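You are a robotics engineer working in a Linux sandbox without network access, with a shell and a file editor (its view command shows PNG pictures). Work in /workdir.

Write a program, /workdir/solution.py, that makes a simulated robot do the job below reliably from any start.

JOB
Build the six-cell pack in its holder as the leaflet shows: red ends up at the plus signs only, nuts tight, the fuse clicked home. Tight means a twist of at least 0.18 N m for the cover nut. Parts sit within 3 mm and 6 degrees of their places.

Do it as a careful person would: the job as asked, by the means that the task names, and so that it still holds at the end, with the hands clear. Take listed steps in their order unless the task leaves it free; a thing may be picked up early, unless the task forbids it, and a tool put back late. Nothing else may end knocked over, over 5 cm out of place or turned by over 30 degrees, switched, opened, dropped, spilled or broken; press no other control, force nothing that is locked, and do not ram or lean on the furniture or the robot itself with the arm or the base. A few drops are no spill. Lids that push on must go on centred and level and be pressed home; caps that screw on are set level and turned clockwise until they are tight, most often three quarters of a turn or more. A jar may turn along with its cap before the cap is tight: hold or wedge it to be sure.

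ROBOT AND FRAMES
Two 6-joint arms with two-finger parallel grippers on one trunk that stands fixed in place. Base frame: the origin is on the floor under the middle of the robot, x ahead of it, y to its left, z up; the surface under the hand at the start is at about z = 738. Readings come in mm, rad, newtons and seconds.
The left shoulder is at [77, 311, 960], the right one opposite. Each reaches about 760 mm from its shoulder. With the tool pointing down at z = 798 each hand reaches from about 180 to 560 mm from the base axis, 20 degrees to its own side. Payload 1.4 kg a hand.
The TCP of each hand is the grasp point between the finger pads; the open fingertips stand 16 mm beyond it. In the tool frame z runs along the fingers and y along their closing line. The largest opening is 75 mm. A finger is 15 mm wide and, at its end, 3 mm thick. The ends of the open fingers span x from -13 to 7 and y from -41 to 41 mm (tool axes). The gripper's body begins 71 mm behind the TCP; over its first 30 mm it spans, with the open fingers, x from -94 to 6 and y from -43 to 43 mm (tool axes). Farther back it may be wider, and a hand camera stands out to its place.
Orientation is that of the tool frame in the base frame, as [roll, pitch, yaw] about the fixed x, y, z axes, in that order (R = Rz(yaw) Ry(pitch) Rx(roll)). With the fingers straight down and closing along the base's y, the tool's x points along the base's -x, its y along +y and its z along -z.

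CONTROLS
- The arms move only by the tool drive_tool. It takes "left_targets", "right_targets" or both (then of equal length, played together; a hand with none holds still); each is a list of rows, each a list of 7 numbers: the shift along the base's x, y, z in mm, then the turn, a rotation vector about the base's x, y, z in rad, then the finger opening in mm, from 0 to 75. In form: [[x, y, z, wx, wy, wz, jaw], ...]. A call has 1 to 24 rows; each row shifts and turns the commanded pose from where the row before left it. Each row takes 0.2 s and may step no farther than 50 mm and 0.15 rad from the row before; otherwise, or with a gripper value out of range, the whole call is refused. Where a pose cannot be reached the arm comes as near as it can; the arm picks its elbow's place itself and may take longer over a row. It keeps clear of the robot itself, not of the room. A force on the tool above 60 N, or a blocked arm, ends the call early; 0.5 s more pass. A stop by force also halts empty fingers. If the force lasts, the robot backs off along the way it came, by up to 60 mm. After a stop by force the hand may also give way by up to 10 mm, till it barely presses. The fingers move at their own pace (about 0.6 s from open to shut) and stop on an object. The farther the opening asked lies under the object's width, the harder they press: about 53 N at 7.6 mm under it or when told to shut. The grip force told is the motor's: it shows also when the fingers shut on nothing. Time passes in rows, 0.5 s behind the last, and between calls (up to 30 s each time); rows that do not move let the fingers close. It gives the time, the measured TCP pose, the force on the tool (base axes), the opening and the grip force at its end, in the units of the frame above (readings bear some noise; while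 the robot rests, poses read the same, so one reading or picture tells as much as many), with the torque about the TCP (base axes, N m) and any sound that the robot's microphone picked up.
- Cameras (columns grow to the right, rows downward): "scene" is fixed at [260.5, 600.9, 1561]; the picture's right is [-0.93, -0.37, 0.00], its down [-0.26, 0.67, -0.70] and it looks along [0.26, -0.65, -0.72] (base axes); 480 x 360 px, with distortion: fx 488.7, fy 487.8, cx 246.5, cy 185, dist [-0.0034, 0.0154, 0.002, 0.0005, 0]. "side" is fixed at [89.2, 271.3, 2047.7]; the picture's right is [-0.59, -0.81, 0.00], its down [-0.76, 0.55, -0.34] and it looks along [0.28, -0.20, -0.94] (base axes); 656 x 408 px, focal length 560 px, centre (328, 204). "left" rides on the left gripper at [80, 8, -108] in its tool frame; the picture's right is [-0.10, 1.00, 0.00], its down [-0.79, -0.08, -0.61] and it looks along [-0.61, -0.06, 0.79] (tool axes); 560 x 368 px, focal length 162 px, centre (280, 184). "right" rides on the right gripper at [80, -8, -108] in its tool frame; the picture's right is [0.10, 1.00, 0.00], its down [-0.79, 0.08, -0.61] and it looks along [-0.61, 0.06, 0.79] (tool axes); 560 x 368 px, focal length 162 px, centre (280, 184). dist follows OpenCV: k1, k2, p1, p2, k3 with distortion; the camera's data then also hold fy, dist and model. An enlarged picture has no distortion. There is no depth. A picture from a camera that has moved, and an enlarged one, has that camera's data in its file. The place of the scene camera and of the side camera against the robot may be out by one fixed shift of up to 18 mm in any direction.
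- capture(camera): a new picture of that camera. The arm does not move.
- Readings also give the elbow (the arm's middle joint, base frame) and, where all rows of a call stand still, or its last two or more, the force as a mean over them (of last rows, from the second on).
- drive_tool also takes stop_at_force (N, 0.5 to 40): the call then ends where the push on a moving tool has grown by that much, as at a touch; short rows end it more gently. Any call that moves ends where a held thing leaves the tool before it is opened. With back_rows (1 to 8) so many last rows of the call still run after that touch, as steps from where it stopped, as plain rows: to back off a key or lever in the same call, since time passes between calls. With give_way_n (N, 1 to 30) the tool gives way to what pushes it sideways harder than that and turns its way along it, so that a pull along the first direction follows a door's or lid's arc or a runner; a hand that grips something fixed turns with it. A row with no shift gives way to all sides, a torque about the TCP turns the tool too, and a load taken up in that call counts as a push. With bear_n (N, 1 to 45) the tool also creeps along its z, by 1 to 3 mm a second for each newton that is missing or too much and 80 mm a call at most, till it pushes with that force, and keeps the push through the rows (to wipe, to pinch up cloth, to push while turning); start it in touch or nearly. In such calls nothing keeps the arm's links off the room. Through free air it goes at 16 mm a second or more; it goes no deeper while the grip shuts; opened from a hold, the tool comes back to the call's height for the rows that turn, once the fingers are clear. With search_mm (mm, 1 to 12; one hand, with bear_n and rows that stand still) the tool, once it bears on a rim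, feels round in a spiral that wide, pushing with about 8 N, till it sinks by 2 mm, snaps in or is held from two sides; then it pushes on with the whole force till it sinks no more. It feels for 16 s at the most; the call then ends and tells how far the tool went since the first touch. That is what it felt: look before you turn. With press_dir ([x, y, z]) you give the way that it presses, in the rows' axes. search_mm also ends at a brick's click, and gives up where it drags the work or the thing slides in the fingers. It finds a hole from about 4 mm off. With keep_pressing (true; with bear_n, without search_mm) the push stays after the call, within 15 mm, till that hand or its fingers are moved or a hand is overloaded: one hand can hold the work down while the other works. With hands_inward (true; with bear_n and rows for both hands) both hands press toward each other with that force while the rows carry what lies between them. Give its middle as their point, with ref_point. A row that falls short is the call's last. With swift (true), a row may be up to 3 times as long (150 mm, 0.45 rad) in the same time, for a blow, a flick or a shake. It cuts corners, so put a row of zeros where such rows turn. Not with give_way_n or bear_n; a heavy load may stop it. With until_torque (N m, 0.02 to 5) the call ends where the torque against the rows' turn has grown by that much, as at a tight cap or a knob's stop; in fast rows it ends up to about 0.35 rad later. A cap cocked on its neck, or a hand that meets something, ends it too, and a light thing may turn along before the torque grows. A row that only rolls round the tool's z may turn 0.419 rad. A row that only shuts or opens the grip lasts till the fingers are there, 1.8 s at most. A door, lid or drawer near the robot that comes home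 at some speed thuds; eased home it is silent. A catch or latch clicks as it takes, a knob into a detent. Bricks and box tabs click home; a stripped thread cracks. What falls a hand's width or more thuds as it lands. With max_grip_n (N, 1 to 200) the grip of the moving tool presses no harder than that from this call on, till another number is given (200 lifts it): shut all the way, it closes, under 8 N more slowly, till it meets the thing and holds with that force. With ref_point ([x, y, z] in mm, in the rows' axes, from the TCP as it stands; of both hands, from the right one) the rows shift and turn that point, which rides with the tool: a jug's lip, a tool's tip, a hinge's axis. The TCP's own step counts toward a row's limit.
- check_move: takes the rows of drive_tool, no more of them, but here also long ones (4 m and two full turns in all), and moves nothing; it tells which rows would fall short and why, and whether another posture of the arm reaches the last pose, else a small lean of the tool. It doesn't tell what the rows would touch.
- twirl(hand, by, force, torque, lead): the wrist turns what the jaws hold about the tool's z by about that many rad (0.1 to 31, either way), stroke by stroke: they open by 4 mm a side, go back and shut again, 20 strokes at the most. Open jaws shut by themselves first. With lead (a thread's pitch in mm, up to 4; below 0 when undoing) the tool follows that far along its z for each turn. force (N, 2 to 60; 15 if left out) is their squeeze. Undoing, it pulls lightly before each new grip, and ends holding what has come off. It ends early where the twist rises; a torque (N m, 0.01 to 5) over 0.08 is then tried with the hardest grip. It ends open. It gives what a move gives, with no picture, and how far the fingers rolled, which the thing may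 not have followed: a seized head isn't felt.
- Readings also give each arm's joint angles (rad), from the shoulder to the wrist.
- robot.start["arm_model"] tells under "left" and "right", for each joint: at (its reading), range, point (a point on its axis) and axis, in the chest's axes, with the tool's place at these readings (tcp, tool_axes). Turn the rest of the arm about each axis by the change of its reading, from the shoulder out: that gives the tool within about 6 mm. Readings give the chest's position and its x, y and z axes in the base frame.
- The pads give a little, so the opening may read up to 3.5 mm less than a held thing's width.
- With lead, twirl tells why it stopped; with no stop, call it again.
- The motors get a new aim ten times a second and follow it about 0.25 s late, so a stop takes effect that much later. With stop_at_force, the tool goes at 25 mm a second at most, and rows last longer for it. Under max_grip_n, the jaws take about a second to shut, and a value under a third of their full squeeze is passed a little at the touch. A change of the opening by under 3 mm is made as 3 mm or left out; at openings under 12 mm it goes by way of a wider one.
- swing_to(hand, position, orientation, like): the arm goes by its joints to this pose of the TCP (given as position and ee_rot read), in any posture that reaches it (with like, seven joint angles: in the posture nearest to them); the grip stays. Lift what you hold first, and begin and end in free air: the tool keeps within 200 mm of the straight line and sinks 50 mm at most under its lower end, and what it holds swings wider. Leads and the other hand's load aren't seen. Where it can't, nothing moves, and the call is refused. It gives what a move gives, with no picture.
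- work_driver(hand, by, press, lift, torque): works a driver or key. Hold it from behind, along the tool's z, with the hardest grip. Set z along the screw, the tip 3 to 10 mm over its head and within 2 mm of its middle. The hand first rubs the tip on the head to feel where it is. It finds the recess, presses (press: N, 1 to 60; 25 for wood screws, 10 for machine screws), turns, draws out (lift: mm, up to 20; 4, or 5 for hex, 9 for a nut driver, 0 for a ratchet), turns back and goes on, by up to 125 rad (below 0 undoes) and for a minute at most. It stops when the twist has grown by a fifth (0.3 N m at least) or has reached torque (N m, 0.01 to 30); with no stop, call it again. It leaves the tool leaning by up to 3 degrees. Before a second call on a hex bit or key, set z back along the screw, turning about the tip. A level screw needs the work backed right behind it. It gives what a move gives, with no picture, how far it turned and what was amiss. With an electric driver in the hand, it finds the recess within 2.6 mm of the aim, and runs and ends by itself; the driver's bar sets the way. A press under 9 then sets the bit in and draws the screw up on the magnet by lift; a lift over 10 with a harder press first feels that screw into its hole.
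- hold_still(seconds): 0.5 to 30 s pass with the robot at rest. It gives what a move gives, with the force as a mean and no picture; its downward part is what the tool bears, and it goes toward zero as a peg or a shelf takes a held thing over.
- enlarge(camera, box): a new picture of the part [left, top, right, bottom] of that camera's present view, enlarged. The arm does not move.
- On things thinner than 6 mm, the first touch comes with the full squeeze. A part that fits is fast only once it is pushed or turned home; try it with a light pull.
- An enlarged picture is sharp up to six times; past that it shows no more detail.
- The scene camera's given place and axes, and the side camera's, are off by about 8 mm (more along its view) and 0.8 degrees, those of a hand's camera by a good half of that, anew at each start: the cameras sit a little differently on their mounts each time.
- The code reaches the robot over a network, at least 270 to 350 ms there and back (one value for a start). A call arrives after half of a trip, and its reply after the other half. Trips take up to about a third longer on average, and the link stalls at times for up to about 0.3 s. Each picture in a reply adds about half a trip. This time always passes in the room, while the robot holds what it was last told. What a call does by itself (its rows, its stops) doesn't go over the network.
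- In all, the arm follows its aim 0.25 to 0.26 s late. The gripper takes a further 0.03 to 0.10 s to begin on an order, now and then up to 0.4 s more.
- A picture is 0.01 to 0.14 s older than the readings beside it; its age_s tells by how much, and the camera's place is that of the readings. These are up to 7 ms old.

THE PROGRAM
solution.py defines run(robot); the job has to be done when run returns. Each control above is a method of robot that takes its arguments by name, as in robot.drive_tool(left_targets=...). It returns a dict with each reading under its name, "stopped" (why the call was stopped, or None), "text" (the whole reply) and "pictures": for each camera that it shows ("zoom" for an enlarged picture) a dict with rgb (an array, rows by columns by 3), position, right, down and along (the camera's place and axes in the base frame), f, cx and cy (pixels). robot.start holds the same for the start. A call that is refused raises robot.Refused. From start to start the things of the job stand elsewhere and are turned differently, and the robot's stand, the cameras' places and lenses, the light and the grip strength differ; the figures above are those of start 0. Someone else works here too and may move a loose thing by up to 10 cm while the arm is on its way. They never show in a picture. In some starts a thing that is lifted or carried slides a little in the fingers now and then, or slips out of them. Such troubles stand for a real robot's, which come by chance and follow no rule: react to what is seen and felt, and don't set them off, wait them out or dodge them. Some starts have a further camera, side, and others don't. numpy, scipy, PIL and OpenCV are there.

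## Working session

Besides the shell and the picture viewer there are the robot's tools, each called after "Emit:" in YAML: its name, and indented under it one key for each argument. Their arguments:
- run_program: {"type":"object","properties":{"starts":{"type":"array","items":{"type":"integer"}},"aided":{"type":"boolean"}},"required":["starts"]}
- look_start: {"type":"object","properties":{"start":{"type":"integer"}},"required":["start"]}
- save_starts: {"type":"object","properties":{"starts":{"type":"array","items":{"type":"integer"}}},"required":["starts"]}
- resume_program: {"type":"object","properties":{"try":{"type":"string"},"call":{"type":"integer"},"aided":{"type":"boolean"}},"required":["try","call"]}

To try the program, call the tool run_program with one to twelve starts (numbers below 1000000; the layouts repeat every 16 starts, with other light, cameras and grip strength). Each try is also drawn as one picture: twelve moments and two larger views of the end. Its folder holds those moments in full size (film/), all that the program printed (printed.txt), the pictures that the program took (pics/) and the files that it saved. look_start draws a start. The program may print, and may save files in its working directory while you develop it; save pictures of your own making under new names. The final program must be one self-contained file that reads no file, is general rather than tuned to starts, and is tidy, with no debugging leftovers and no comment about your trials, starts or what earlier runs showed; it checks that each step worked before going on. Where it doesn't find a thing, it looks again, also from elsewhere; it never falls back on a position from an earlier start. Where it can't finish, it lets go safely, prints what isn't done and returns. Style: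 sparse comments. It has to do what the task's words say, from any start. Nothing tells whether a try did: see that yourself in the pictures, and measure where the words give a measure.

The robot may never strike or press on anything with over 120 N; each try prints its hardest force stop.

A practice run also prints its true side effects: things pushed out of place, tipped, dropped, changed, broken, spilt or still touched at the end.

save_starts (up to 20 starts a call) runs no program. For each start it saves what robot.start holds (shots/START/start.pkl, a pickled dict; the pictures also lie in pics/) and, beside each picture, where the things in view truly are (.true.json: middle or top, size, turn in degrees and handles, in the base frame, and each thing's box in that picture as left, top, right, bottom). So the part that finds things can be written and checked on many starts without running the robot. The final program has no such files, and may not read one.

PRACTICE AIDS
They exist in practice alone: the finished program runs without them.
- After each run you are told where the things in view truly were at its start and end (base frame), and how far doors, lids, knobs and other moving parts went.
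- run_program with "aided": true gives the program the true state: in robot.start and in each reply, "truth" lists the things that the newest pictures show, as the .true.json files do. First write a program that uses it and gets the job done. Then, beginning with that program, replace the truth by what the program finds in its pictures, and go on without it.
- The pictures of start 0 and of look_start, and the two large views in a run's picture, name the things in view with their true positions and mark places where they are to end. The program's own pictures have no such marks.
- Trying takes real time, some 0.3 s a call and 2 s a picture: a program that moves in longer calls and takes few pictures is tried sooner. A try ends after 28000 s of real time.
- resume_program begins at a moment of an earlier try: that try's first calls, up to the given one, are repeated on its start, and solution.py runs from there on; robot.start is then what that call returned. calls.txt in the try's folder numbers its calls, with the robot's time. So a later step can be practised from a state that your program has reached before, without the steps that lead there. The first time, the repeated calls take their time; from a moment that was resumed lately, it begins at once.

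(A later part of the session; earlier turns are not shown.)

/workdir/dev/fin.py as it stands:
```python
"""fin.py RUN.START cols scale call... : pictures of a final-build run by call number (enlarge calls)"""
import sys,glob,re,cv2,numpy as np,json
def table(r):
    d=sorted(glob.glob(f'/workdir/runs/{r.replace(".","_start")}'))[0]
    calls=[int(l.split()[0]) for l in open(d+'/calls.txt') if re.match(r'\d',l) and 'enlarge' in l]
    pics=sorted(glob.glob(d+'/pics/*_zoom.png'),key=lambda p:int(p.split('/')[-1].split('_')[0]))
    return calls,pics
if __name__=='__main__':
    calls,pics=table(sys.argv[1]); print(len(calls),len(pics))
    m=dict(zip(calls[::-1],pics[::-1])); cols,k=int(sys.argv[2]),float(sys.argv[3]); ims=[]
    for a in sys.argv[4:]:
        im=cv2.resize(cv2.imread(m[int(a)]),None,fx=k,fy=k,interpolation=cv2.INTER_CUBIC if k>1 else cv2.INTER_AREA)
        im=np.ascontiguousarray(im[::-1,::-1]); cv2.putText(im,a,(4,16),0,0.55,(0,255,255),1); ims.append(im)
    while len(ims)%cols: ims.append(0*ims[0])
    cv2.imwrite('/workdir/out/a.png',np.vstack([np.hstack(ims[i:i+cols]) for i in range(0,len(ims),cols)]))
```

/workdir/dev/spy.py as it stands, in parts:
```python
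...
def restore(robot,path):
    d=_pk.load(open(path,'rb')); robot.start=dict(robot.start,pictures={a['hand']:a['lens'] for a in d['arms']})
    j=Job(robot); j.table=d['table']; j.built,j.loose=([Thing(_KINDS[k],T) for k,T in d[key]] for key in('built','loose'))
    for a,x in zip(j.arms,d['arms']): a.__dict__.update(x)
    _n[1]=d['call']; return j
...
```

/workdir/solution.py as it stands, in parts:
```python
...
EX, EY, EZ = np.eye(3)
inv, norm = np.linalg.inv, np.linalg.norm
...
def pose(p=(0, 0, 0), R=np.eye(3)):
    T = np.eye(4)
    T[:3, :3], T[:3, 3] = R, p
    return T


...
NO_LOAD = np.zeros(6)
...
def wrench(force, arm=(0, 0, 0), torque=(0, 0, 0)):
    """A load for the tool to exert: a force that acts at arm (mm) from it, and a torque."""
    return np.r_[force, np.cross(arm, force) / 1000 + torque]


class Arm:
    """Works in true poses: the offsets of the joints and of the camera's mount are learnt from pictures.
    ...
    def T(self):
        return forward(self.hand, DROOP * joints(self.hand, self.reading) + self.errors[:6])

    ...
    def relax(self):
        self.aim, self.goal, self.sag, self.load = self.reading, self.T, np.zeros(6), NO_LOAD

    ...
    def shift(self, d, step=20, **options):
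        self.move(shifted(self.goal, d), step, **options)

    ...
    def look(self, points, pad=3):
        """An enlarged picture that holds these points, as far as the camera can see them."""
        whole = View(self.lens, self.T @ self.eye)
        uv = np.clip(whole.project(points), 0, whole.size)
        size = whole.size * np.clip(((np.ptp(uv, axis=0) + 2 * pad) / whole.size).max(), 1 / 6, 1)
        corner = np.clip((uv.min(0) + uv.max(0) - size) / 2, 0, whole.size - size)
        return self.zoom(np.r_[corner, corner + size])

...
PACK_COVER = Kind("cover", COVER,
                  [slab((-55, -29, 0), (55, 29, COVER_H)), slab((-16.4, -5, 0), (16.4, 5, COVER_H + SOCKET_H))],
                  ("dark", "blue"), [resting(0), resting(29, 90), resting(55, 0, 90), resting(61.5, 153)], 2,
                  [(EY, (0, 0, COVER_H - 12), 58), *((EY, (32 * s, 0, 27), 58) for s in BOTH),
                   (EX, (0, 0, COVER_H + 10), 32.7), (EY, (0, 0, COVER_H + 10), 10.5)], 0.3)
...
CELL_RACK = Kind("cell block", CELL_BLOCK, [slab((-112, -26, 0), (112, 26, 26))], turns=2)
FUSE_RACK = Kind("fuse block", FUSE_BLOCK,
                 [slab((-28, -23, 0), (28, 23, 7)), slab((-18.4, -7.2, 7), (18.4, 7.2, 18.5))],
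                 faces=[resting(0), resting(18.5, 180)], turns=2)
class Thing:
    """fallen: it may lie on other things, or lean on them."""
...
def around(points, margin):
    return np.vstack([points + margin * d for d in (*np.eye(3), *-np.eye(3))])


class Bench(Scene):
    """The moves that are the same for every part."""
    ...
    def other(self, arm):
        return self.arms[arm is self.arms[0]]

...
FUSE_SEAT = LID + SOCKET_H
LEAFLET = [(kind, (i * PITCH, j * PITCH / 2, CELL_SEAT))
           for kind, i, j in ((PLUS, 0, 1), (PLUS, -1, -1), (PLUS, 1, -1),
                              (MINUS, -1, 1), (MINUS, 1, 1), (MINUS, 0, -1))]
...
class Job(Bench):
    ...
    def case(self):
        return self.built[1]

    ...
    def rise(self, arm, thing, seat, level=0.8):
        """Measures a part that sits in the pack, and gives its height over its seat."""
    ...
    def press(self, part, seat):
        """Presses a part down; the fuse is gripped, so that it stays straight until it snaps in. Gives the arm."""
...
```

View /workdir/out/a.png

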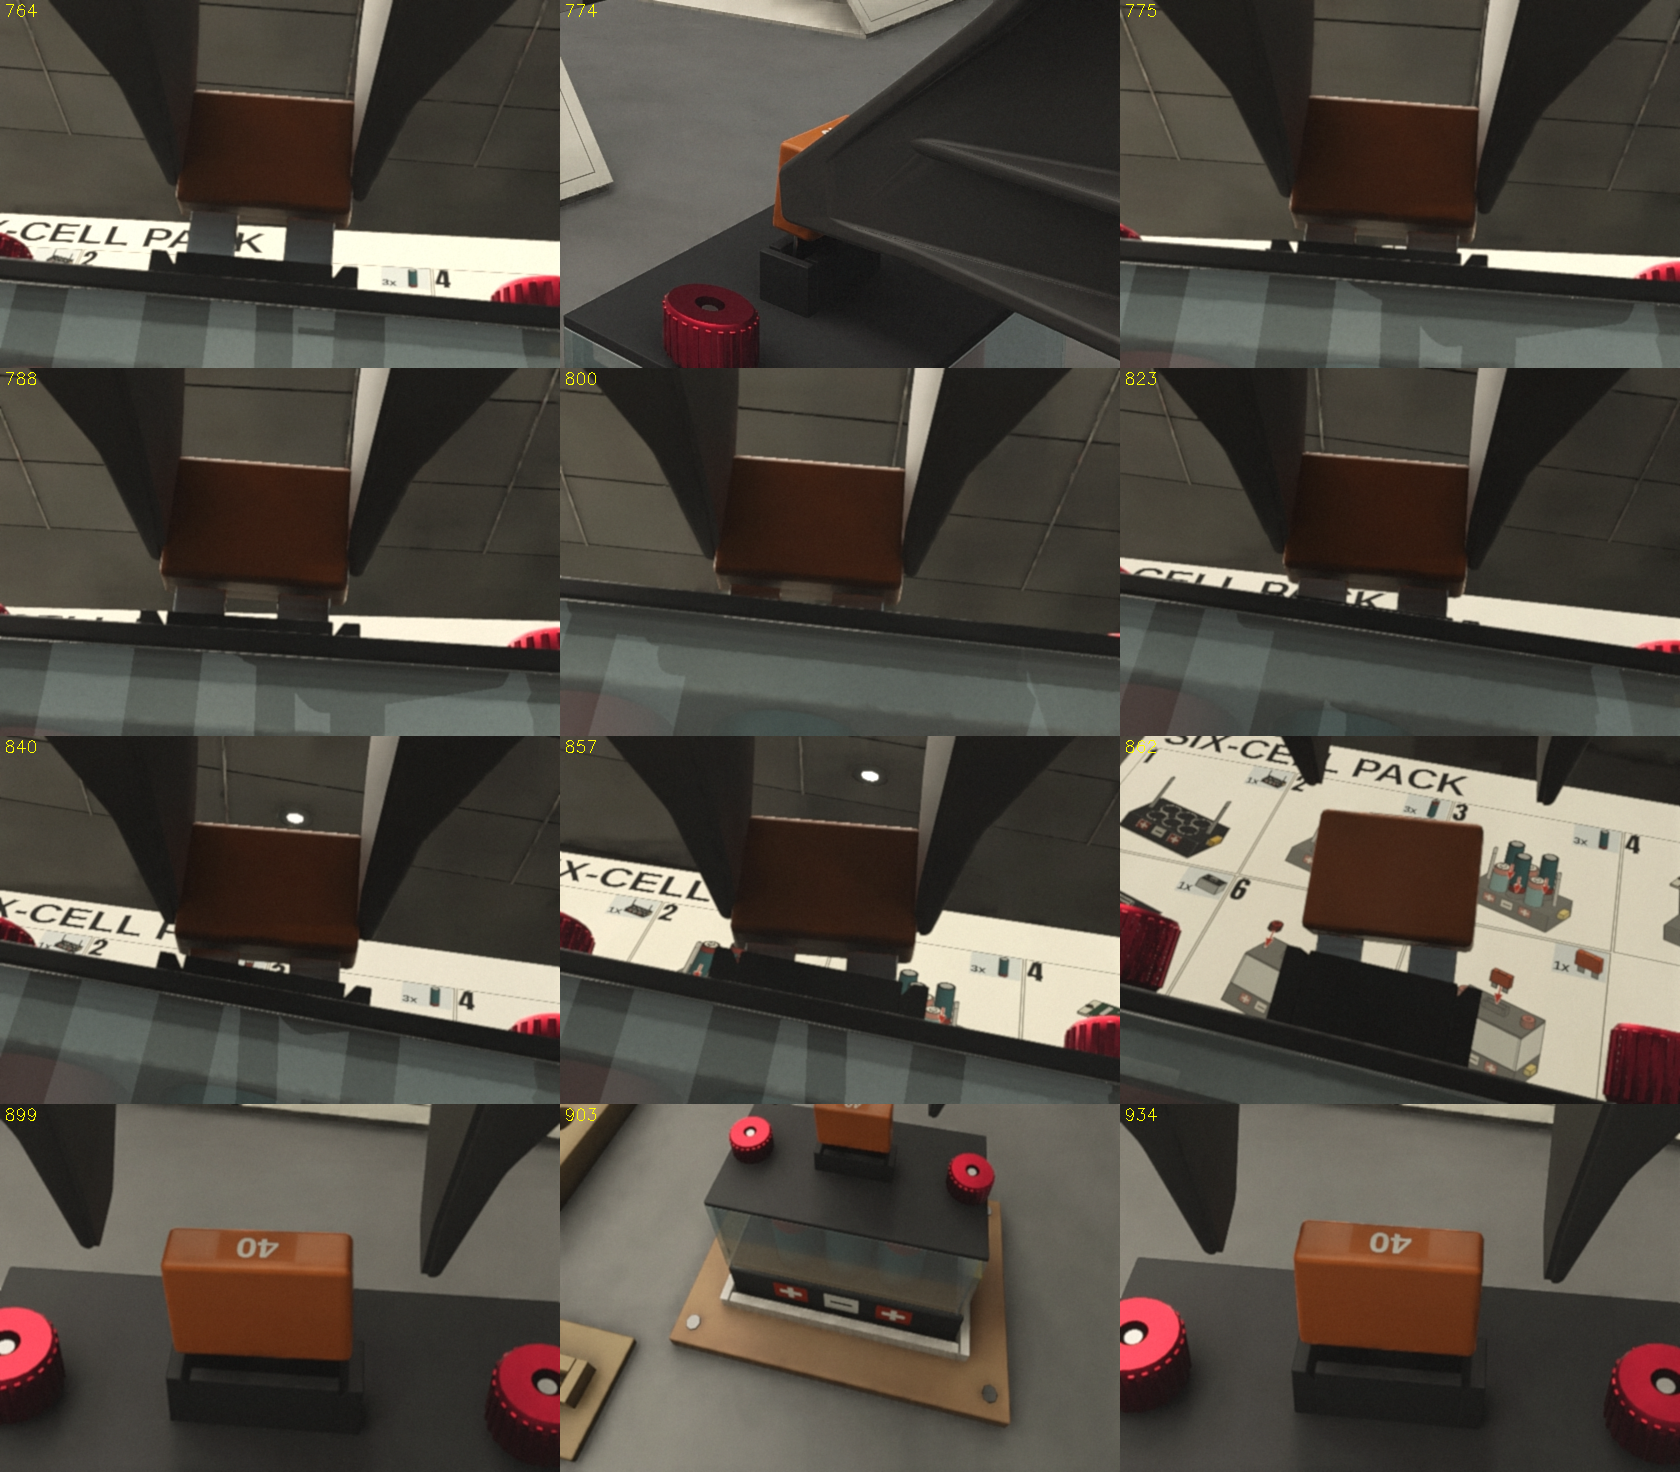

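```bash
cd /workdir && python dev/fin.py 039.105 3 1 868 938 961 992 1027 1054 1085 1120 1147 1178 1199 1203
```

```text
486 486
```

View /workdir/out/a.png

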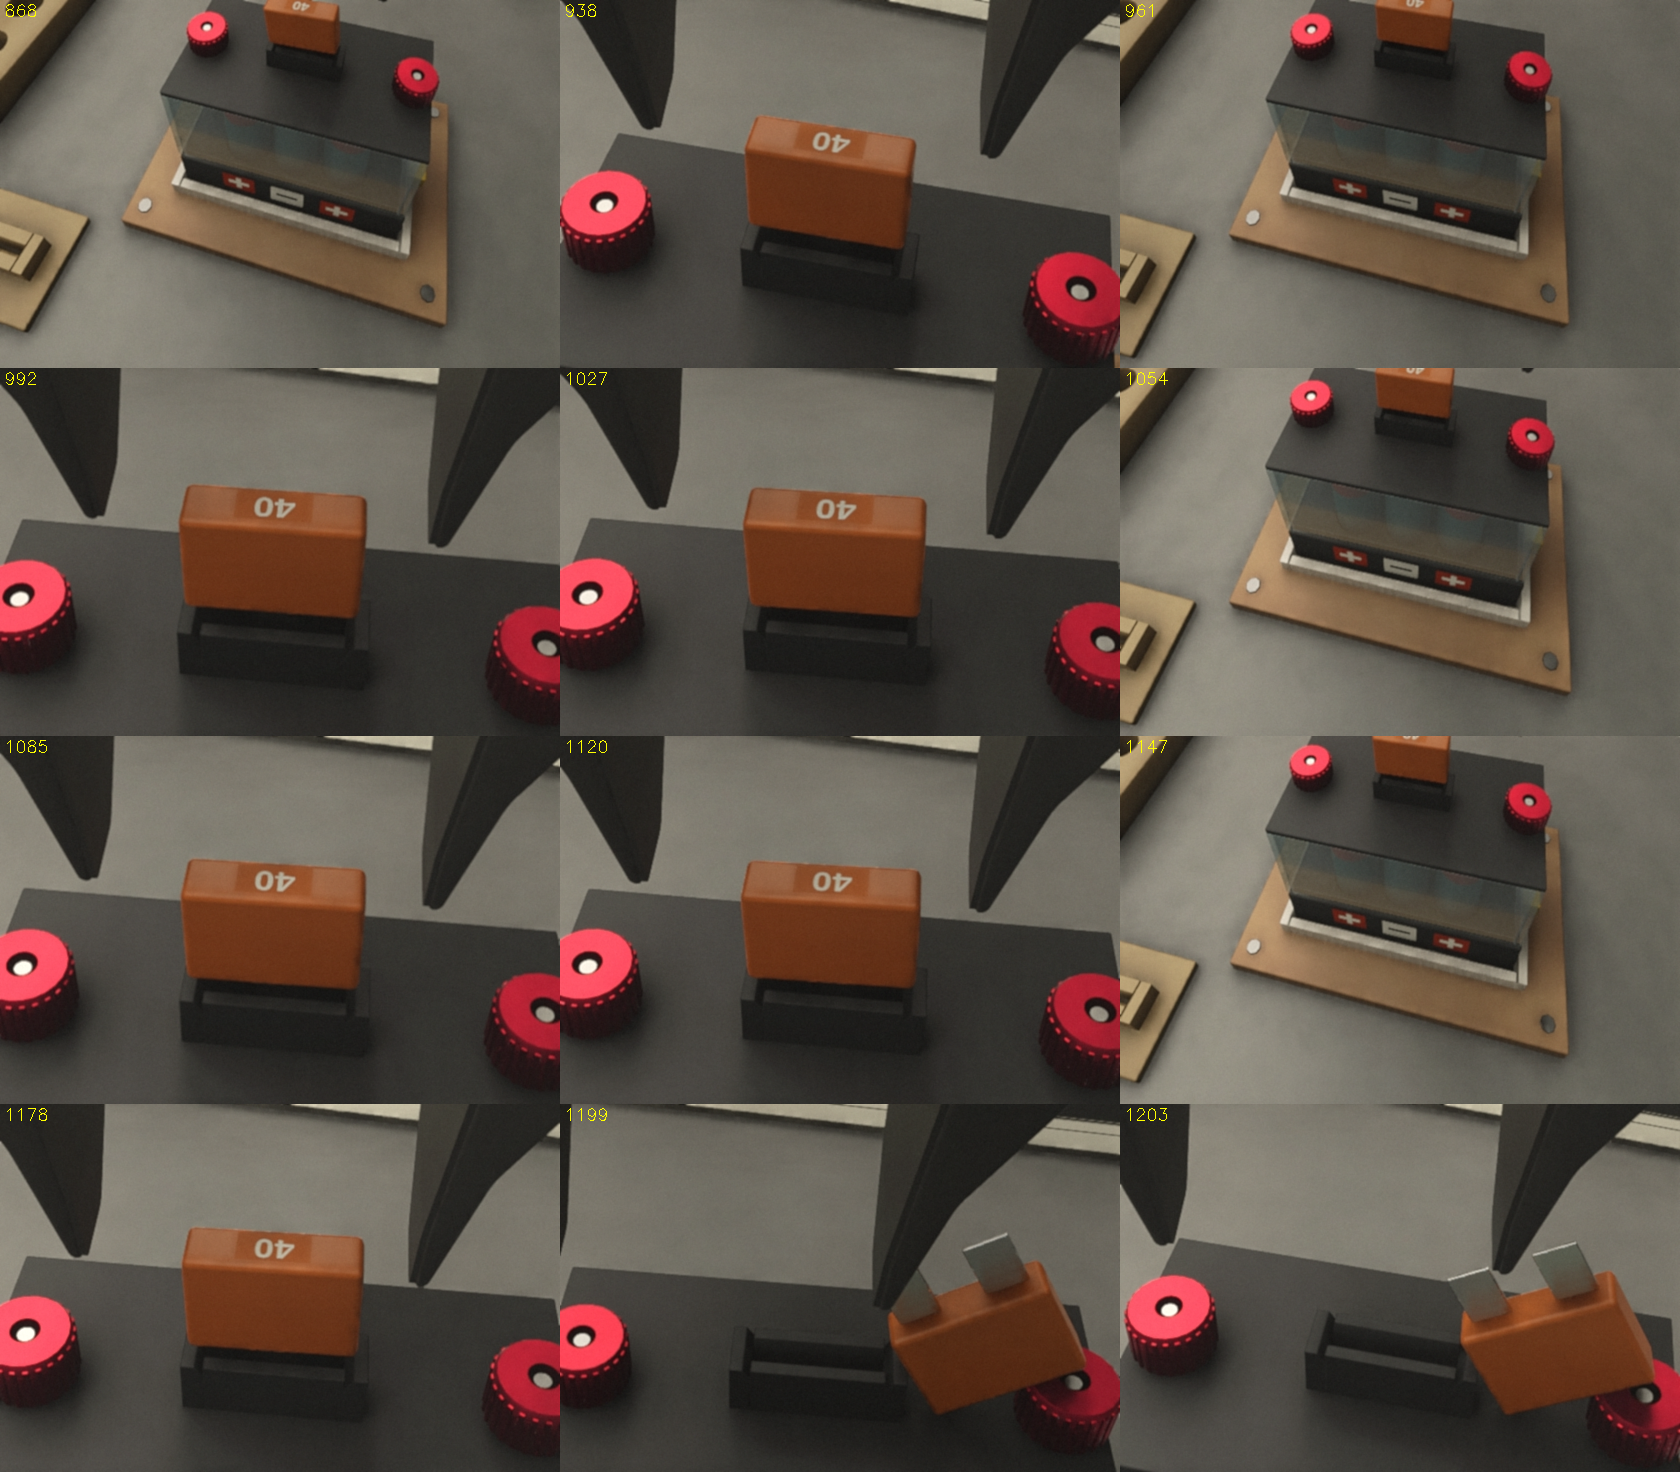

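```bash
cd /workdir; cat exp/e20.py; cat dev/eng.py; cat dev/spy.py; cat dev/build.py; python dev/build.py exp/e20.py
```

```text
LEAFLET=[LEAFLET[7],LEAFLET[10]]; MOST=420
"""eng.py RUN : fuse pushes in hand"""
import sys,glob,re
for d in sorted(glob.glob(f'/workdir/runs/{sys.argv[1]}_*')):
    g=None; out=d[-7:]; 
    for l in open(d+'/log.txt'):
        if m:=re.match(r'   GAUGE \[(.*?)\] \[(.*?)\]',l):
            g=','.join(m[1].split())+' ('+','.join(f'{float(x):.0f}' for x in m[2].split())+')'
            if out.endswith('>'): out+=' '+g
        m=re.search(r'miss\[(.*?)\]',l); z=m and m[1].split()[2]
        if 'plug<engage' in l: out+=f'\n  {l.split()[0]} {g} z{z}'
        elif 'bear<plug n8' in l and 'z' in out[-6:]: out+=f' {last}N z{z} >'
        elif 'bear<plug n8' in l: out+=f' press {last}N'
        elif 'bear<plug' in l: last=(re.search(r"load': -(\d+)",l) or [0,last+'+B'])[1]
        elif 'heard' in l and g: out+=' '+l.split(':')[1].strip().upper()
        elif 'RISE fuse' in l: out+=' rise '+l.split()[-1]
        elif l.startswith('>> fuse'): out+=' '+l[8:].strip()
    print(out.replace('-0,','0,').replace('-0)','0)'))
import pickle as _pk, time as _tm, sys as _sys, os as _os, traceback as _tb, builtins as _bi
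np.set_printoptions(precision=2, suppress=True, linewidth=220)
_log=None; _n=[0,0]
def say(*a):
    print(*[round(float(x),2) if isinstance(x,(float,np.floating)) else x for x in a],file=_log,flush=True)
def print(*a,**k):
    if _sys.exception() and not isinstance(_sys.exception(),Setback): _tb.print_exc(file=_log)
    if 'file' not in k: _bi.print('>>',*a,file=_log,flush=True)
    _bi.print(*a,**k)
def _who(depth=2,n=2):
    f=_sys._getframe(depth); out=[]
    while f and len(out)<n:
        if f.f_code.co_name not in('play','move','shift','zoom','look','<lambda>','_play','_locate','_zoom','_grip','<listcomp>','<genexpr>'): out.append(f.f_code.co_name)
        f=f.f_back
    return '<'.join(out)
def show(T): return f"{np.round(T[:3,3],1)} {np.round(np.degrees(Rotation.from_matrix(T[:3,:3]).as_euler('xyz')),1)}"
def showtool(T): return f"{np.round(T[:3,3],1)} y{np.degrees(heading(np.cross(T[:3,1],EZ))):.0f} t{np.degrees(np.arctan2(-T[2,0],-T[2,2])):.0f}"
class _Abort(BaseException): pass
class _Robot:
    def __init__(s,r): s._r=r; s.start=r.start; s.Refused=r.Refused
    def __getattr__(s,name):
        f=getattr(s._r,name)
        def call(**k):
            _n[1]+=1; r=f(**k)
            if _n[1]>globals().get('MOST',1400): raise _Abort('dev abort')
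            if name not in('enlarge','capture') and _notes(r): say('   NOTE',_n[1],*_notes(r))
            if r.get('truth'):
                with open('truth.pkl','ab') as o: _pk.dump((_n[1],r['truth']),o)
            if name=='drive_tool':
                with open('rows.pkl','ab') as o: _pk.dump((_n[1],k,{a:b for a,b in r.items() if a not in('pictures','truth')}),o)
            return r
        return call
def _notes(r): return [l for l in r['text'].split('\n') if l and not l.startswith(('time:','left_','right_','chest','stops so far','left joints allow','right joints allow'))]
def _state(self): return f"F{np.round(self.read('contact_force')).astype(int)} M{np.round(self.read('torque'),2)} w{self.width}/{self.read('grip_force'):.0f}"
_play0=Arm.play
def _play(self,path,loads=None,**o):
    try: _play0(self,path,loads,**o)
    finally:
        if abs(self.load).max()>0: o=dict(o,load=round(float(self.load[2]),1))
        say(f"#{_n[1]} {self.hand[0]} {_who()} n{len(path)} {showtool(path[-1])} miss{np.round(self.T[:3,3]-path[-1][:3,3],1)}",_state(self),o or '')
Arm.play=_play
_grip0=Arm.grip
def _grip(self,jaw,*a,**k):
    n=_n[1]; _grip0(self,jaw,*a,**k)
    if n<_n[1]: say(f"#{_n[1]} {self.hand[0]} {_who()} grip {jaw:.0f}",_state(self))
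Arm.grip=_grip
def _wrap(cls,name,after=None,before=None):
    f=getattr(cls,name)
    def _locate(*a,**k):
        if before: before(*a,**k)
        t=_tm.process_time(); r=f(*a,**k); t=_tm.process_time()-t
        if after: after(r,t,*a)
        return r
    setattr(cls,name,_locate)
def _plan(p): return p and f"{p.arm.hand} ease {p.ease:.2f} w{p.width}{' RELAY'*bool(p.then)} sw{np.degrees(p.swivel):.0f} x{apply(p.grasp,PINCH)[0]:.0f} from {showtool(p.start@p.grasp)} to {showtool(p.goal@p.grasp)}"
_wrap(Gauge,'read',lambda r,t,g,*a: say('   GAUGE',show(inv(pose(g.seat[:3,3]*(1,1,0)))@g.pose@inv(pose(R=g.seat[:3,:3]))),'hold',show(g.arm.hold)))
_wrap(Job,'rise',lambda r,t,j,arm,thing,*a: say('   RISE',thing.kind.name,r))
_wrap(Bench,'pick',before=lambda j,thing,plan: say('PICK',thing.kind.name,_plan(plan)))
_wrap(Bench,'stopover',lambda r,t,*a: say('STOPOVER',_plan(r),f'{t:.1f}s'))
_wrap(Bench,'survey',lambda r,t,j,*a: say('SURVEY',f'{t:.1f}s table {j.table:.1f}',*[f'\n      {x.kind.name} {show(x.T)}' for x in j.built[:2]+j.loose]))
_KINDS={k.name:k for k in list(globals().values()) if isinstance(k,Kind)}
def _keep(j,n,*a):
    say(f'STEP {n-2} call {_n[1]} t={j.arms[0].reply["time"]:.0f}/{j.arms[1].reply["time"]:.0f} cpu {_tm.process_time():.0f}')
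    _pk.dump(dict(call=_n[1],table=j.table,built=[(t.kind.name,t.T) for t in j.built],loose=[(t.kind.name,t.T) for t in j.loose],
        arms=[{k:v for k,v in a.__dict__.items() if k not in('robot','reply','held')} for a in j.arms]),open(f'state{n-2}.pkl','wb'))
_wrap(Job,'step',before=_keep)
def restore(robot,path):
    d=_pk.load(open(path,'rb')); robot.start=dict(robot.start,pictures={a['hand']:a['lens'] for a in d['arms']})
    j=Job(robot); j.table=d['table']; j.built,j.loose=([Thing(_KINDS[k],T) for k,T in d[key]] for key in('built','loose'))
    for a,x in zip(j.arms,d['arms']): a.__dict__.update(x)
    _n[1]=d['call']; return j
_zoom0=Arm.view
def _zoom(self,frame):
    v=_zoom0(self,frame); v.n=_n[1]
    if _sys._getframe(2).f_code.co_name=='panorama': return v
    _os.makedirs('v',exist_ok=True)
    cv2.imwrite(f'v/{v.n:04d}.png',v.rgb[:,:,::-1])
    _pk.dump(dict(f=v.f[0],cx=v.centre[0]+.5,cy=v.centre[1]+.5,T=v.T,tool=v.tool,q=v.q,hand=self.hand,width=self.width,grey=self.grey,who=_who()),open(f'v/{v.n:04d}.pkl','wb'))
    return v
Arm.view=_zoom
def _name(shape):
    return next((k for k,x in globals().items() if x is shape),f'shape{len(shape)}')
_locate0=locate
def _locate(view,shape,guesses,cov,slack,others=(),keep=3):
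    t=_tm.process_time(); f=_locate0(view,shape,guesses,cov,slack,others,keep); t=_tm.process_time()-t
    n=getattr(view,'n',0)
    if _who(n=1) in('trials','proof'): return f
    say(f"  @{n} {_who(n=2)} {_name(shape)} s{f.score:.2f} n{f.count} {show(f.T)} moved{np.round(f.T[:3,3]-guesses[0][:3,3],1)} {t:.1f}s")
    if n:
        with open(f'v/{n:04d}.fits','ab') as o: _pk.dump(dict(shape=_name(shape),T=f.T,guesses=guesses,cov=cov,slack=slack,others=[(_name(s),T,g) for s,T,g in others],score=f.score),o)
    return f
locate=_locate
_run0=run
def run(robot):
    global _log
    _log=open('log.txt','w'); _pk.dump({a:b for a,b in robot.start.items() if a!='pictures'},open('start.pkl','wb')); t=_tm.time()
    try: _run0(_Robot(robot))
    except (Exception,_Abort):
        _tb.print_exc(file=_log); _bi.print(_tb.format_exc()[-600:])
    say('calls',_n[1],'real',_tm.time()-t,'cpu',_tm.process_time())
"""build.py [main.py] : dev build (logging + optional replacement run); build.py final : the plain program"""
import glob,sys
text=''.join(open(f).read() for f in sorted(glob.glob('/workdir/src/[a-y]_*.py')))
if sys.argv[1:]!=['final']:
    for f in sys.argv[1:]: text+='\n\n'+open(f).read()
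    text+='\n\n'+open('/workdir/dev/spy.py').read()
open('/workdir/solution.py','w').write(text)
compile(text,'solution.py','exec'); print(len(text.split('\n')),'lines')
1867 lines
```

Emit:
run_program:
  starts: [105,57]
  aided: true

```text
start 105: the program ran to its end; ended at 348 s after 214 calls; force stops 0; side effects: none; picture: runs/040_start105/film.png
truly, at the start (base frame, mm): round cell middle [470.0, 75.0, 773.0], turned 178.0 degrees; round cell middle [541.0, 72.0, 773.0], turned 178.0 degrees; round cell middle [409.0, 112.0, 767.0], turned 104.0 degrees; round cell middle [613.0, 70.0, 773.0], turned 178.0 degrees; round cell middle [550.0, 138.0, 767.0], turned -98.0 degrees; round cell middle [649.0, 68.0, 773.0], turned 178.0 degrees; contact board middle [358.0, -176.0, 736.0], turned 173.0 degrees; pack cover middle [663.0, -62.0, 765.0], turned 131.0 degrees; cover nut middle [584.0, -272.0, 738.0], turned -161.0 degrees; cover nut middle [547.0, -358.0, 738.0], turned 167.0 degrees; plug-in fuse middle [344.0, -59.0, 736.0], turned -110.0 degrees; fuse block middle [480.0, -4.0, 741.0], turned -95.0 degrees; cell block middle [559.0, 72.0, 745.0], turned -2.0 degrees; cell case middle [548.0, -140.0, 789.0], turned -95.0 degrees
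truly, at the end (base frame, mm): round cell middle [470.0, 75.0, 773.0], turned 178.0 degrees; round cell middle [541.0, 72.0, 773.0], turned 178.0 degrees; round cell middle [409.0, 112.0, 767.0], turned 104.0 degrees; round cell middle [613.0, 70.0, 773.0], turned 178.0 degrees; round cell middle [550.0, 138.0, 767.0], turned -98.0 degrees; round cell middle [649.0, 68.0, 773.0], turned 178.0 degrees; contact board middle [358.0, -176.0, 736.0], turned 173.0 degrees; pack cover middle [550.0, -136.0, 804.0], turned 85.0 degrees; cover nut middle [584.0, -272.0, 738.0], turned -161.0 degrees; cover nut middle [547.0, -358.0, 738.0], turned 167.0 degrees; plug-in fuse middle [550.0, -136.0, 843.0], turned 84.0 degrees; cell case middle [549.0, -140.0, 789.0], turned -95.0 degrees; video antenna middle [568.0, 685.0, 775.0], turned -95.0 degrees
The pack is built.

start 57: the program ran to its end; ended at 360 s after 236 calls; force stops 0; side effects: none; picture: runs/040_start57/film.png
truly, at the start (base frame, mm): round cell middle [470.0, 75.0, 773.0], turned 178.0 degrees; round cell middle [541.0, 72.0, 773.0], turned 178.0 degrees; round cell middle [409.0, 112.0, 767.0], turned 104.0 degrees; round cell middle [613.0, 70.0, 773.0], turned 178.0 degrees; round cell middle [550.0, 138.0, 767.0], turned -98.0 degrees; round cell middle [649.0, 68.0, 773.0], turned 178.0 degrees; contact board middle [358.0, -176.0, 736.0], turned 173.0 degrees; pack cover middle [663.0, -62.0, 765.0], turned 131.0 degrees; cover nut middle [584.0, -272.0, 738.0], turned -161.0 degrees; cover nut middle [547.0, -358.0, 738.0], turned 167.0 degrees; plug-in fuse middle [344.0, -59.0, 736.0], turned -110.0 degrees; cell case middle [548.0, -140.0, 789.0], turned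 -95.0 degrees; fuse block middle [480.0, -4.0, 741.0], turned -95.0 degrees; video antenna middle [568.0, 685.0, 775.0], turned -95.0 degrees; cell block middle [559.0, 72.0, 745.0], turned -2.0 degrees
truly, at the end (base frame, mm): round cell middle [470.0, 75.0, 773.0], turned 178.0 degrees; round cell middle [541.0, 72.0, 773.0], turned 178.0 degrees; round cell middle [409.0, 112.0, 767.0], turned 104.0 degrees; round cell middle [613.0, 70.0, 773.0], turned 178.0 degrees; round cell middle [550.0, 138.0, 767.0], turned -98.0 degrees; round cell middle [649.0, 68.0, 773.0], turned 178.0 degrees; contact board middle [358.0, -176.0, 736.0], turned 173.0 degrees; pack cover middle [550.0, -137.0, 804.0], turned 85.0 degrees; cover nut middle [584.0, -272.0, 738.0], turned -161.0 degrees; cover nut middle [547.0, -358.0, 738.0], turned 167.0 degrees; plug-in fuse middle [550.0, -136.0, 843.0], turned 84.0 degrees; cell case middle [549.0, -140.0, 789.0], turned -95.0 degrees
The pack is built.
```

```bash
cd /workdir && python dev/eng.py 040; grep -n "plug\|heard\|RISE\|press" runs/040_start105/log.txt | cut -c1-200 | tail -70
```

```text
tart105
  #164 0.2,-1.,106.9 (0,0,0) z8.2 20N z6.1 > -0.6,-0.2,102.2 (1,1,-1) rise 5.51 rise 5.9 SNAP press 35N rise -0.22
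start57
  #188 -1.3,0.7,106.6 (0,0,0) z7.7 20N z5.4 > -0.2,0.2,102. (0,1,-1) rise 5.03 rise 5.74 SNAP press 29N rise 0.52
204:   RISE cover -0.1
330:#164 r plug<engage n4 [ 520.9 -148.4  851.8] y-10 t83 miss[0.9 0.5 8.2] F[-4 -1  7] M[-0.05 -0.01  0.03] w28.1/57 {'load': -3.6}
331:#165 r bear<plug n5 [ 520.9 -148.4  851.8] y-10 t83 miss[1.8 0.1 9.2] F[-2  0  4] M[-0.07  0.02 -0.02] w28.1/57 {'load': -2.0}
332:#166 r bear<plug n5 [ 520.9 -148.4  851.8] y-10 t83 miss[1.2 0.2 7.2] F[-2  0  8] M[-0.03  0.01 -0.01] w28.1/56 {'load': -5.0}
333:#167 r bear<plug n5 [ 520.9 -148.4  851.8] y-10 t83 miss[-0.1  1.   4.3] F[-3 -1  7] M[-0.02 -0.07 -0.01] w28.1/57 {'load': -8.0}
334:#168 r bear<plug n5 [ 520.9 -148.4  851.8] y-10 t83 miss[-1.1  1.7  0.3] F[-1  1 12] M[-0.14 -0.02 -0.03] w28.1/57 {'load': -11.0}
335:#169 r bear<plug n5 [ 520.9 -148.4  851.8] y-10 t83 miss[-1.6  1.6 -1.9] F[-2  0 13] M[-0.04 -0.12 -0.05] w28.1/57 {'load': -14.0}
336:#170 r bear<plug n5 [ 520.9 -148.4  851.8] y-10 t83 miss[-2.9  1.4 -4.8] F[-3 -1 18] M[-0.09 -0.09 -0.04] w28.1/56 {'load': -17.0}
337:#171 r bear<plug n5 [ 520.9 -148.4  851.8] y-10 t83 miss[-3.3  2.1 -6.7] F[-1  0 19] M[-0.06 -0.24 -0.04] w28.1/57 {'load': -20.0}
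338:#172 r bear<plug n8 [ 520.9 -148.4  851.8] y-10 t83 miss[ 1.2 -0.3  6.1] F[-3 -2  4] M[-0.1   0.11 -0.03] w28.1/56 
358:   RISE fuse 5.51
367:  @184 rise<press FUSE s0.71 n104 [ 546.2 -150.4  851.7] [-0.6 -1.7 83.2] moved[0.1 0.5 5.9] 0.2s
368:   RISE fuse 5.9
375:#186 r press<finish n7 [ 543.7 -150.6  895.4] y-7 t15 miss[ 0.4  1.6 -1.8] F[-6 -3 -1] M[ 0.04 -0.01  0.04] w39.9/0 
376:#187 r trim<press n1 [ 543.7 -150.6  895.4] y-7 t15 miss[-0.2 -0.1 -2.1] F[1 0 0] M[-0.01  0.01  0.04] w39.9/0 
377:#188 r trim<press n1 [ 543.7 -150.6  895.4] y-7 t15 miss[-1.7 -1.1 -1.6] F[-8 -2 -1] M[-0.01 -0.05  0.  ] w39.9/0 
378:#189 r trim<press n1 [ 543.7 -150.6  895.4] y-7 t15 miss[-1.4  0.1 -4. ] F[-8 -3 -2] M[ 0.01 -0.03  0.04] w39.9/0 
379:#190 r press<finish n7 [ 543.7 -150.6  874.9] y-7 t15 miss[-0.8 -0.2 -1.3] F[2 0 1] M[-0.01  0.01  0.02] w39.9/0 
380:#191 r trim<press n1 [ 543.7 -150.6  874.9] y-7 t15 miss[-0.2  1.  -0.9] F[11  3  0] M[0.02 0.04 0.01] w39.9/0 
381:#192 r trim<press n1 [ 543.7 -150.6  874.9] y-7 t15 miss[-0.4 -0.7 -2.2] F[-9 -3 -2] M[ 0.03 -0.04 -0.01] w39.9/0 
382:#193 r trim<press n1 [ 543.7 -150.6  874.9] y-7 t15 miss[-1.  -0.9  0.7] F[3 2 0] M[ 0.    0.02 -0.01] w39.9/0 
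383:#194 r press<finish grip 0 F[-5 -2  0] M[ 0.04 -0.02  0.02] w27.7/57
384:#195 r plug<press n2 [ 543.7 -150.6  870.1] y-7 t15 miss[-1.3 -1.3  5.1] F[-7 -2  1] M[ 0.03 -0.01 -0.03] w27.7/58 
385:#196 r bear<plug n5 [ 543.7 -150.6  870.1] y-7 t15 miss[-1.2 -1.2  4.8] F[-3  0  2] M[-0.03  0.03  0.  ] w27.7/58 {'load': -2.0}
386:#197 r bear<plug n5 [ 543.7 -150.6  870.1] y-7 t15 miss[-1.4 -0.9  4.2] F[-3 -1  6] M[-0.02  0.04  0.  ] w27.7/58 {'load': -5.0}
387:#198 r bear<plug n5 [ 543.7 -150.6  870.1] y-7 t15 miss[-1.3 -0.6  3.7] F[6 1 8] M[-0.04  0.14  0.01] w27.7/58 {'load': -8.0}
388:#199 r bear<plug n5 [ 543.7 -150.6  870.1] y-7 t15 miss[-1.4 -0.8  2.5] F[ 6  2 13] M[-0.09  0.18  0.03] w27.7/58 {'load': -11.0}
389:#200 r bear<plug n5 [ 543.7 -150.6  870.1] y-7 t15 miss[-1.6 -0.6  1.3] F[-6 -2 12] M[-0.05  0.05  0.01] w27.7/58 {'load': -14.0}
390:#201 r bear<plug n5 [ 543.7 -150.6  870.1] y-7 t15 miss[-1.6 -1.2  0.4] F[-4 -2 15] M[-0.13  0.08 -0.04] w27.7/58 {'load': -17.0}
391:#202 r bear<plug n5 [ 543.7 -150.6  870.1] y-7 t15 miss[-2.2 -0.3 -0.4] F[-1  0 19] M[-0.17  0.11  0.02] w27.7/57 {'load': -20.0}
392:#203 r bear<plug n5 [ 543.7 -150.6  870.1] y-7 t15 miss[-3.1 -0.7 -2.2] F[-1  1 21] M[-0.12  0.12  0.01] w27.7/58 {'load': -23.0}
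393:#204 r bear<plug n5 [ 543.7 -150.6  870.1] y-7 t15 miss[-3.8 -0.9 -4.4] F[-1  0 23] M[-0.14  0.12  0.02] w27.7/58 {'load': -26.0}
394:#205 r bear<plug n5 [ 543.7 -150.6  870.1] y-7 t15 miss[-4.3 -0.5 -5.5] F[-2  0 27] M[-0.16  0.09  0.01] w27.7/58 {'load': -29.0}
395:#206 r bear<plug n5 [ 543.7 -150.6  870.1] y-7 t15 miss[ -5.7  -1.5 -11.1] F[-2 -1 28] M[-0.15  0.09  0.  ] w27.7/58 {'load': -32.0}
396:   NOTE 207 heard: snap
397:#207 r bear<plug n5 [ 543.7 -150.6  870.1] y-7 t15 miss[ -6.   -1.3 -16.3] F[-1  1 30] M[-0.24  0.04  0.03] w28.1/58 {'load': -35.0}
398:#208 r bear<plug n8 [ 543.7 -150.6  870.1] y-7 t15 miss[-1.3 -0.3  0.4] F[4 2 2] M[0.11 0.03 0.02] w28.1/58 
399:#209 r press<finish grip 40 F[ 2  1 -1] M[0.05 0.06 0.  ] w39.9/0
400:#210 r press<finish n6 [ 543.7 -150.6  917.6] y-7 t15 miss[-1.3 -2.8  0.9] F[9 4 2] M[-0.03  0.07 -0.02] w39.9/0 
401:#211 r press<finish grip 50 F[-1  0 -1] M[-0.01 -0.04 -0.02] w50.2/0
409:   RISE fuse -0.22
```

```bash
cd /workdir && for r in 036 037 038; do python dev/eng.py $r; done | cut -c1-170
```

```text
start32
  #705 -2.2,-0.4,107.8 (0,0,1) z9.3 20N z10.5 > -2.3,-0.5,106.6 (0,0,0)
  #716 -2.3,-0.5,106.6 (0,0,0) z9.4 26N z5.3 > -1.9,-1.1,102.4 (-2,-1,0) rise 7.1 rise 6.28 SNAP press 26N rise 1.36
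start35
  #680 0.7,0.1,106. (0,-1,2) z8.3 SNAP press 20N rise 2.85 rise 1.35 press 2N rise 1.11
start38
  #697 0.7,-0.8,106.5 (0,1,-1) z6.5 SNAP press 8N rise 2.26
start39
  #663 -1.6,-0.1,106.5 (-1,0,0) z6.6 SNAP press 14N rise 2.11
start41
  #709 -1.5,-0.6,105.2 (-1,0,-1) z7.2 SNAP press 20N rise 2.01
start43
  #704 -1.9,0.6,106.5 (0,0,0) z9.2 20N z6.6 > -2.2,-0.,102.7 (1,0,0) rise 5.92 rise 7.25 SNAP press 26N rise 1.96
start44
  #688 -0.5,-1.9,106.5 (-1,0,0) z7.1 20N z5.7 > -1.1,-1.8,102.6 (0,0,-1) rise 5.41 rise 4.26 SNAP press 17N rise 0.94
start45 stopped in row 1 (left hand): the force on the tool passed its limit at 60 N (the readings are from after the stop); the commanded pose is now the measured one
  #743 -0.7,0.6,105.8 (0,0,0) z5. SNAP press 11N rise 0.88
start46 the fuse is not as it was seen
  #868 -0.6,-0.,107.1 (0,0,1) z9.3 20N z7.6 > -1.4,0.2,103.4 (0,0,-1) rise 6.69 rise 5.63 SNAP press 35N rise 0.54
start47
  #733 -1.2,-0.4,106.7 (0,0,0) z7.3 SNAP press 20N rise 0.75
start49
  #723 0.6,-0.9,106.6 (0,0,1) z9.1 SNAP press 20N rise 1.45
start56
  #1081 -1.7,-1.1,106.7 (-1,0,0) z8.8 20N z5.9 > -1.7,-0.4,102. (1,0,0) rise 5.59 rise 5.24 SNAP STOPPED IN ROW 5 (RIGHT HAND) press 26+BN rise 1.15
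start48
  #764 -0.8,0.1,106.4 (-1,0,0) z6.1 SNAP press 17N rise 1.39
start50
start51
  #697 0.8,-0.9,106.3 (2,0,1) z9.2 20N z6.2 > -0.1,-0.4,102.7 (2,0,1) rise 5.88 rise 5.43 SNAP press 17N rise 1.3
start52
  #698 -1.1,-0.6,106.5 (0,-1,2) z6.2 SNAP press 17N rise 0.9
start53
  #770 -1.7,-0.6,106.4 (0,0,1) z8.5 20N z9.9 > -1.7,-0.2,106.2 (1,0,0)
  #781 -1.7,-0.2,106.2 (1,0,0) z9. 23+BN z-0.3 > -1.5,-0.9,106.6 (1,0,1)
  #794 -1.5,-0.9,106.6 (1,0,1) z9. 23+BN z-8.2 > -1.7,-1.,107.7 (2,-3,0)
  #816 -1.8,-0.2,105.5 (-1,-2,0) z7.9 20N z7.4 > -1.8,0.7,104.8 (-1,-2,-1)
  #827 -1.8,0.7,104.8 (-1,-2,-1) z7.8 SNAP STOPPED IN ROW 5 (RIGHT HAND) press 23+BN rise 3.37 rise 2.22 press 44N rise 0.04
start55
  #720 -0.8,0.4,106.8 (0,0,0) z5.8 SNAP press 20N rise 1.71
start57
  #765 -1.2,-0.7,107.7 (-1,0,-1) z8.8 20N z7.7 > -1.1,-0.6,103.7 (0,0,-1)
  #776 -1.1,-0.6,103.7 (0,0,-1) z6.5 23+BN z1.2 > -1.4,0.1,104.8 (1,2,-2)
  #789 -1.4,0.1,104.8 (1,2,-2) z6.7 SNAP STOPPED IN ROW 5 (RIGHT HAND) press 20+BN rise 3.1 rise 4.24 press 2N rise 2.46
start58
  #777 -0.5,-0.6,106.6 (0,0,0) z7.8 SNAP press 14N rise 1.76
start60
  #697 -0.2,-1.6,107.3 (0,0,-1) z9.2 20N z6.1 > -0.9,-1.5,103.2 (0,0,-2) rise 6.96 rise 5.92 SNAP press 29N rise 2.54 rise 1.17 press 2N rise 2.08
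start61
  #712 -0.7,-0.9,107.2 (0,0,0) z8.3 20N z5.8 > 0.2,-1.3,102.4 (1,-1,2) rise 5.52 rise 5.38 SNAP press 32N rise 1.39
start72
  #871 -1.8,-0.2,106.6 (0,0,0) z7. SNAP press 14N rise 1.24
start88
  #800 -1.,-0.9,106.6 (-1,0,-1) z7.7 SNAP press 11N rise 1.39
start54 stopped in row 1 (left hand): the held thing left the tool; the commanded pose is now the measured one
  #798 0.4,-0.1,107.2 (0,0,-1) z10.2 20N z11.9 > 0.6,-0.2,107. (1,0,0)
  #809 0.6,-0.2,107. (1,0,0) z10.1 26N z6.7 > 0.9,-0.9,103.8 (-1,2,-2)
  #822 0.9,-0.9,103.8 (-1,2,-2) z6.4 SNAP STOPPED IN ROW 5 (LEFT HAND) press 29+BN the left arm fell short rise -0.3 rise 0.95
start59
  #655 -0.1,-0.4,106.2 (-1,-1,2) z6.5 SNAP press 11N rise 1.46
start62 the fuse is not as it was seen
  #744 0.3,-0.7,105.4 (-1,0,-1) z7.4 20N z4.5 > -0.7,-0.7,101.3 (0,0,2) rise 6.04 rise 4.17 SNAP press 32N rise -0.56
start63
  #677 -0.3,-1.7,107.1 (-1,0,-1) z7.9 20N z6.8 > -1.2,-2.2,102.4 (-1,1,-2) rise 6.16 rise 4.54 SNAP press 17N rise 0.69
start65
  #768 0.5,-0.4,106.6 (0,0,0) z8.1 20N z5.2 > 0.4,-0.5,101.9 (0,-1,1) rise 5.23 rise 4.4 SNAP press 17N rise 0.74
start66
  #649 0.9,-0.9,106.6 (0,0,0) z7.9 20N z6.3 > 0.5,-0.7,102.2 (-1,0,0) rise 5.33 rise 4.99 SNAP STOPPED IN ROW 5 (LEFT HAND) press 23+BN rise 0.94
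start69
  #733 -0.1,0.7,106.6 (-1,0,-1) z6.7 SNAP press 11N rise -0.31
start70
  #794 -0.8,-0.4,107.1 (0,0,0) z7.7 20N z5.7 > -0.5,-0.5,102.3 (0,-1,0) rise 5.59 rise 4.94 SNAP press 29N rise 0.16
start74
  #746 -0.,0.2,106.3 (-2,-1,1) z6.4 SNAP press 14N rise 1.21
start77
  #706 0.5,-0.9,106.5 (0,0,0) z7.7 SNAP press 11N rise 1.18
start79
  #726 -0.5,-1.7,107.6 (1,0,0) z10.7 20N z12.4 > -1.6,0.4,106.8 (2,1,0)
  #737 -1.6,0.4,106.8 (2,1,0) z10. 23+BN z-9.7 > -2.6,0.6,109.8 (2,0,0)
  #765 -1.4,-1.4,104.8 (0,0,1) z6. SNAP press 5N rise 0.23
start82
  #757 -1.4,0.6,107.1 (0,0,0) z7.2 SNAP press 14N rise 2.06
```

```bash
cd /workdir
cat > exp/e22.py <<'E'
MOST=2000
def setup(robot):
    j=restore(robot,'/workdir/runs/040_start105/state1.pkl'); _n[1]=860
    for a in j.arms:
        a.relax(); a.jaw=a.width; a.snapped=False
    j.loose=[t for t in j.loose if t.kind in (CELL_RACK,FUSE_RACK)]
    cover=j.built.pop()
    for kind,place in LEAFLET:
        j.built.append(cover if kind is PACK_COVER else Thing(kind,j.case.T@pose(place)))
    return j
def bear(self, point, travel, most):
    lever = point - self.goal[:3, 3]
    fuse=JOB.built[-1]
    with contextlib.suppress(Stopped):
        for force in np.arange(2, most + 1, 3):
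            self.shift(0 * EZ, load=wrench(-force * EZ, lever), rows=5)
            if force%6==2:
                self.look(around(fuse.corners,10)); JOB.other(self).look(around(fuse.corners,10))
            if self.snapped or norm((self.goal - self.T)[:3, 3]) > travel + 5 + 0.35 * force:
                break
    self.shift(0 * EZ, load=NO_LOAD, rows=8)
    self.look(around(fuse.corners,10)); JOB.other(self).look(around(fuse.corners,10))
Arm.bear=bear
def run(robot):
    global JOB
    j=JOB=setup(robot)
    Bench.park=lambda *a: None
    fuse=j.built[-1]
    arm=j.press(fuse,FUSE_SEAT)
    j.rise(arm,fuse,FUSE_SEAT)
E
python dev/build.py exp/e22.py
```

```text
1896 lines
```

Emit:
resume_program:
  try: "039_start105"
  call: 860
  aided: true

```text
start 105: the program ran to its end; ended at 1553 s after 39 calls; force stops 0; side effects: none; picture: runs/041_start105/film.png
truly, at the start (base frame, mm): round cell middle [470.0, 75.0, 773.0], turned 178.0 degrees; round cell middle [541.0, 72.0, 773.0], turned 178.0 degrees; round cell middle [409.0, 112.0, 767.0], turned 104.0 degrees; round cell middle [613.0, 70.0, 773.0], turned 178.0 degrees; round cell middle [550.0, 138.0, 767.0], turned -98.0 degrees; round cell middle [649.0, 68.0, 773.0], turned 178.0 degrees; contact board middle [358.0, -176.0, 736.0], turned 173.0 degrees; pack cover middle [663.0, -62.0, 765.0], turned 131.0 degrees; cover nut middle [584.0, -272.0, 738.0], turned -161.0 degrees; cover nut middle [547.0, -358.0, 738.0], turned 167.0 degrees; plug-in fuse middle [344.0, -59.0, 736.0], turned -110.0 degrees; fuse block middle [480.0, -4.0, 741.0], turned -95.0 degrees; cell block middle [559.0, 72.0, 745.0], turned -2.0 degrees; cell case middle [548.0, -140.0,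 789.0], turned -95.0 degrees
truly, at the end (base frame, mm): round cell middle [538.0, -109.0, 780.0], turned -140.0 degrees; round cell middle [563.0, -111.0, 780.0], turned 176.0 degrees; round cell middle [561.0, -136.0, 780.0], turned 82.0 degrees; round cell middle [559.0, -160.0, 780.0], turned 162.0 degrees; round cell middle [535.0, -158.0, 780.0], turned -137.0 degrees; round cell middle [537.0, -134.0, 780.0], turned 143.0 degrees; contact board middle [549.0, -135.0, 819.0], turned -95.0 degrees; pack cover middle [549.0, -135.0, 804.0], turned -95.0 degrees; cover nut middle [552.0, -90.0, 832.0], turned -170.0 degrees; cover nut middle [544.0, -181.0, 832.0], turned 145.0 degrees; plug-in fuse middle [549.0, -135.0, 843.0], turned 85.0 degrees; cell case middle [548.0, -140.0, 789.0], turned -95.0 degrees; cell block middle [556.0, 72.0, 745.0], turned -2.0 degrees; fuse block middle [480.0, -4.0, 741.0], turned -95.0 degrees; leaflet middle [854.0, -139.0, 865.0], turned -100.0 degrees
```

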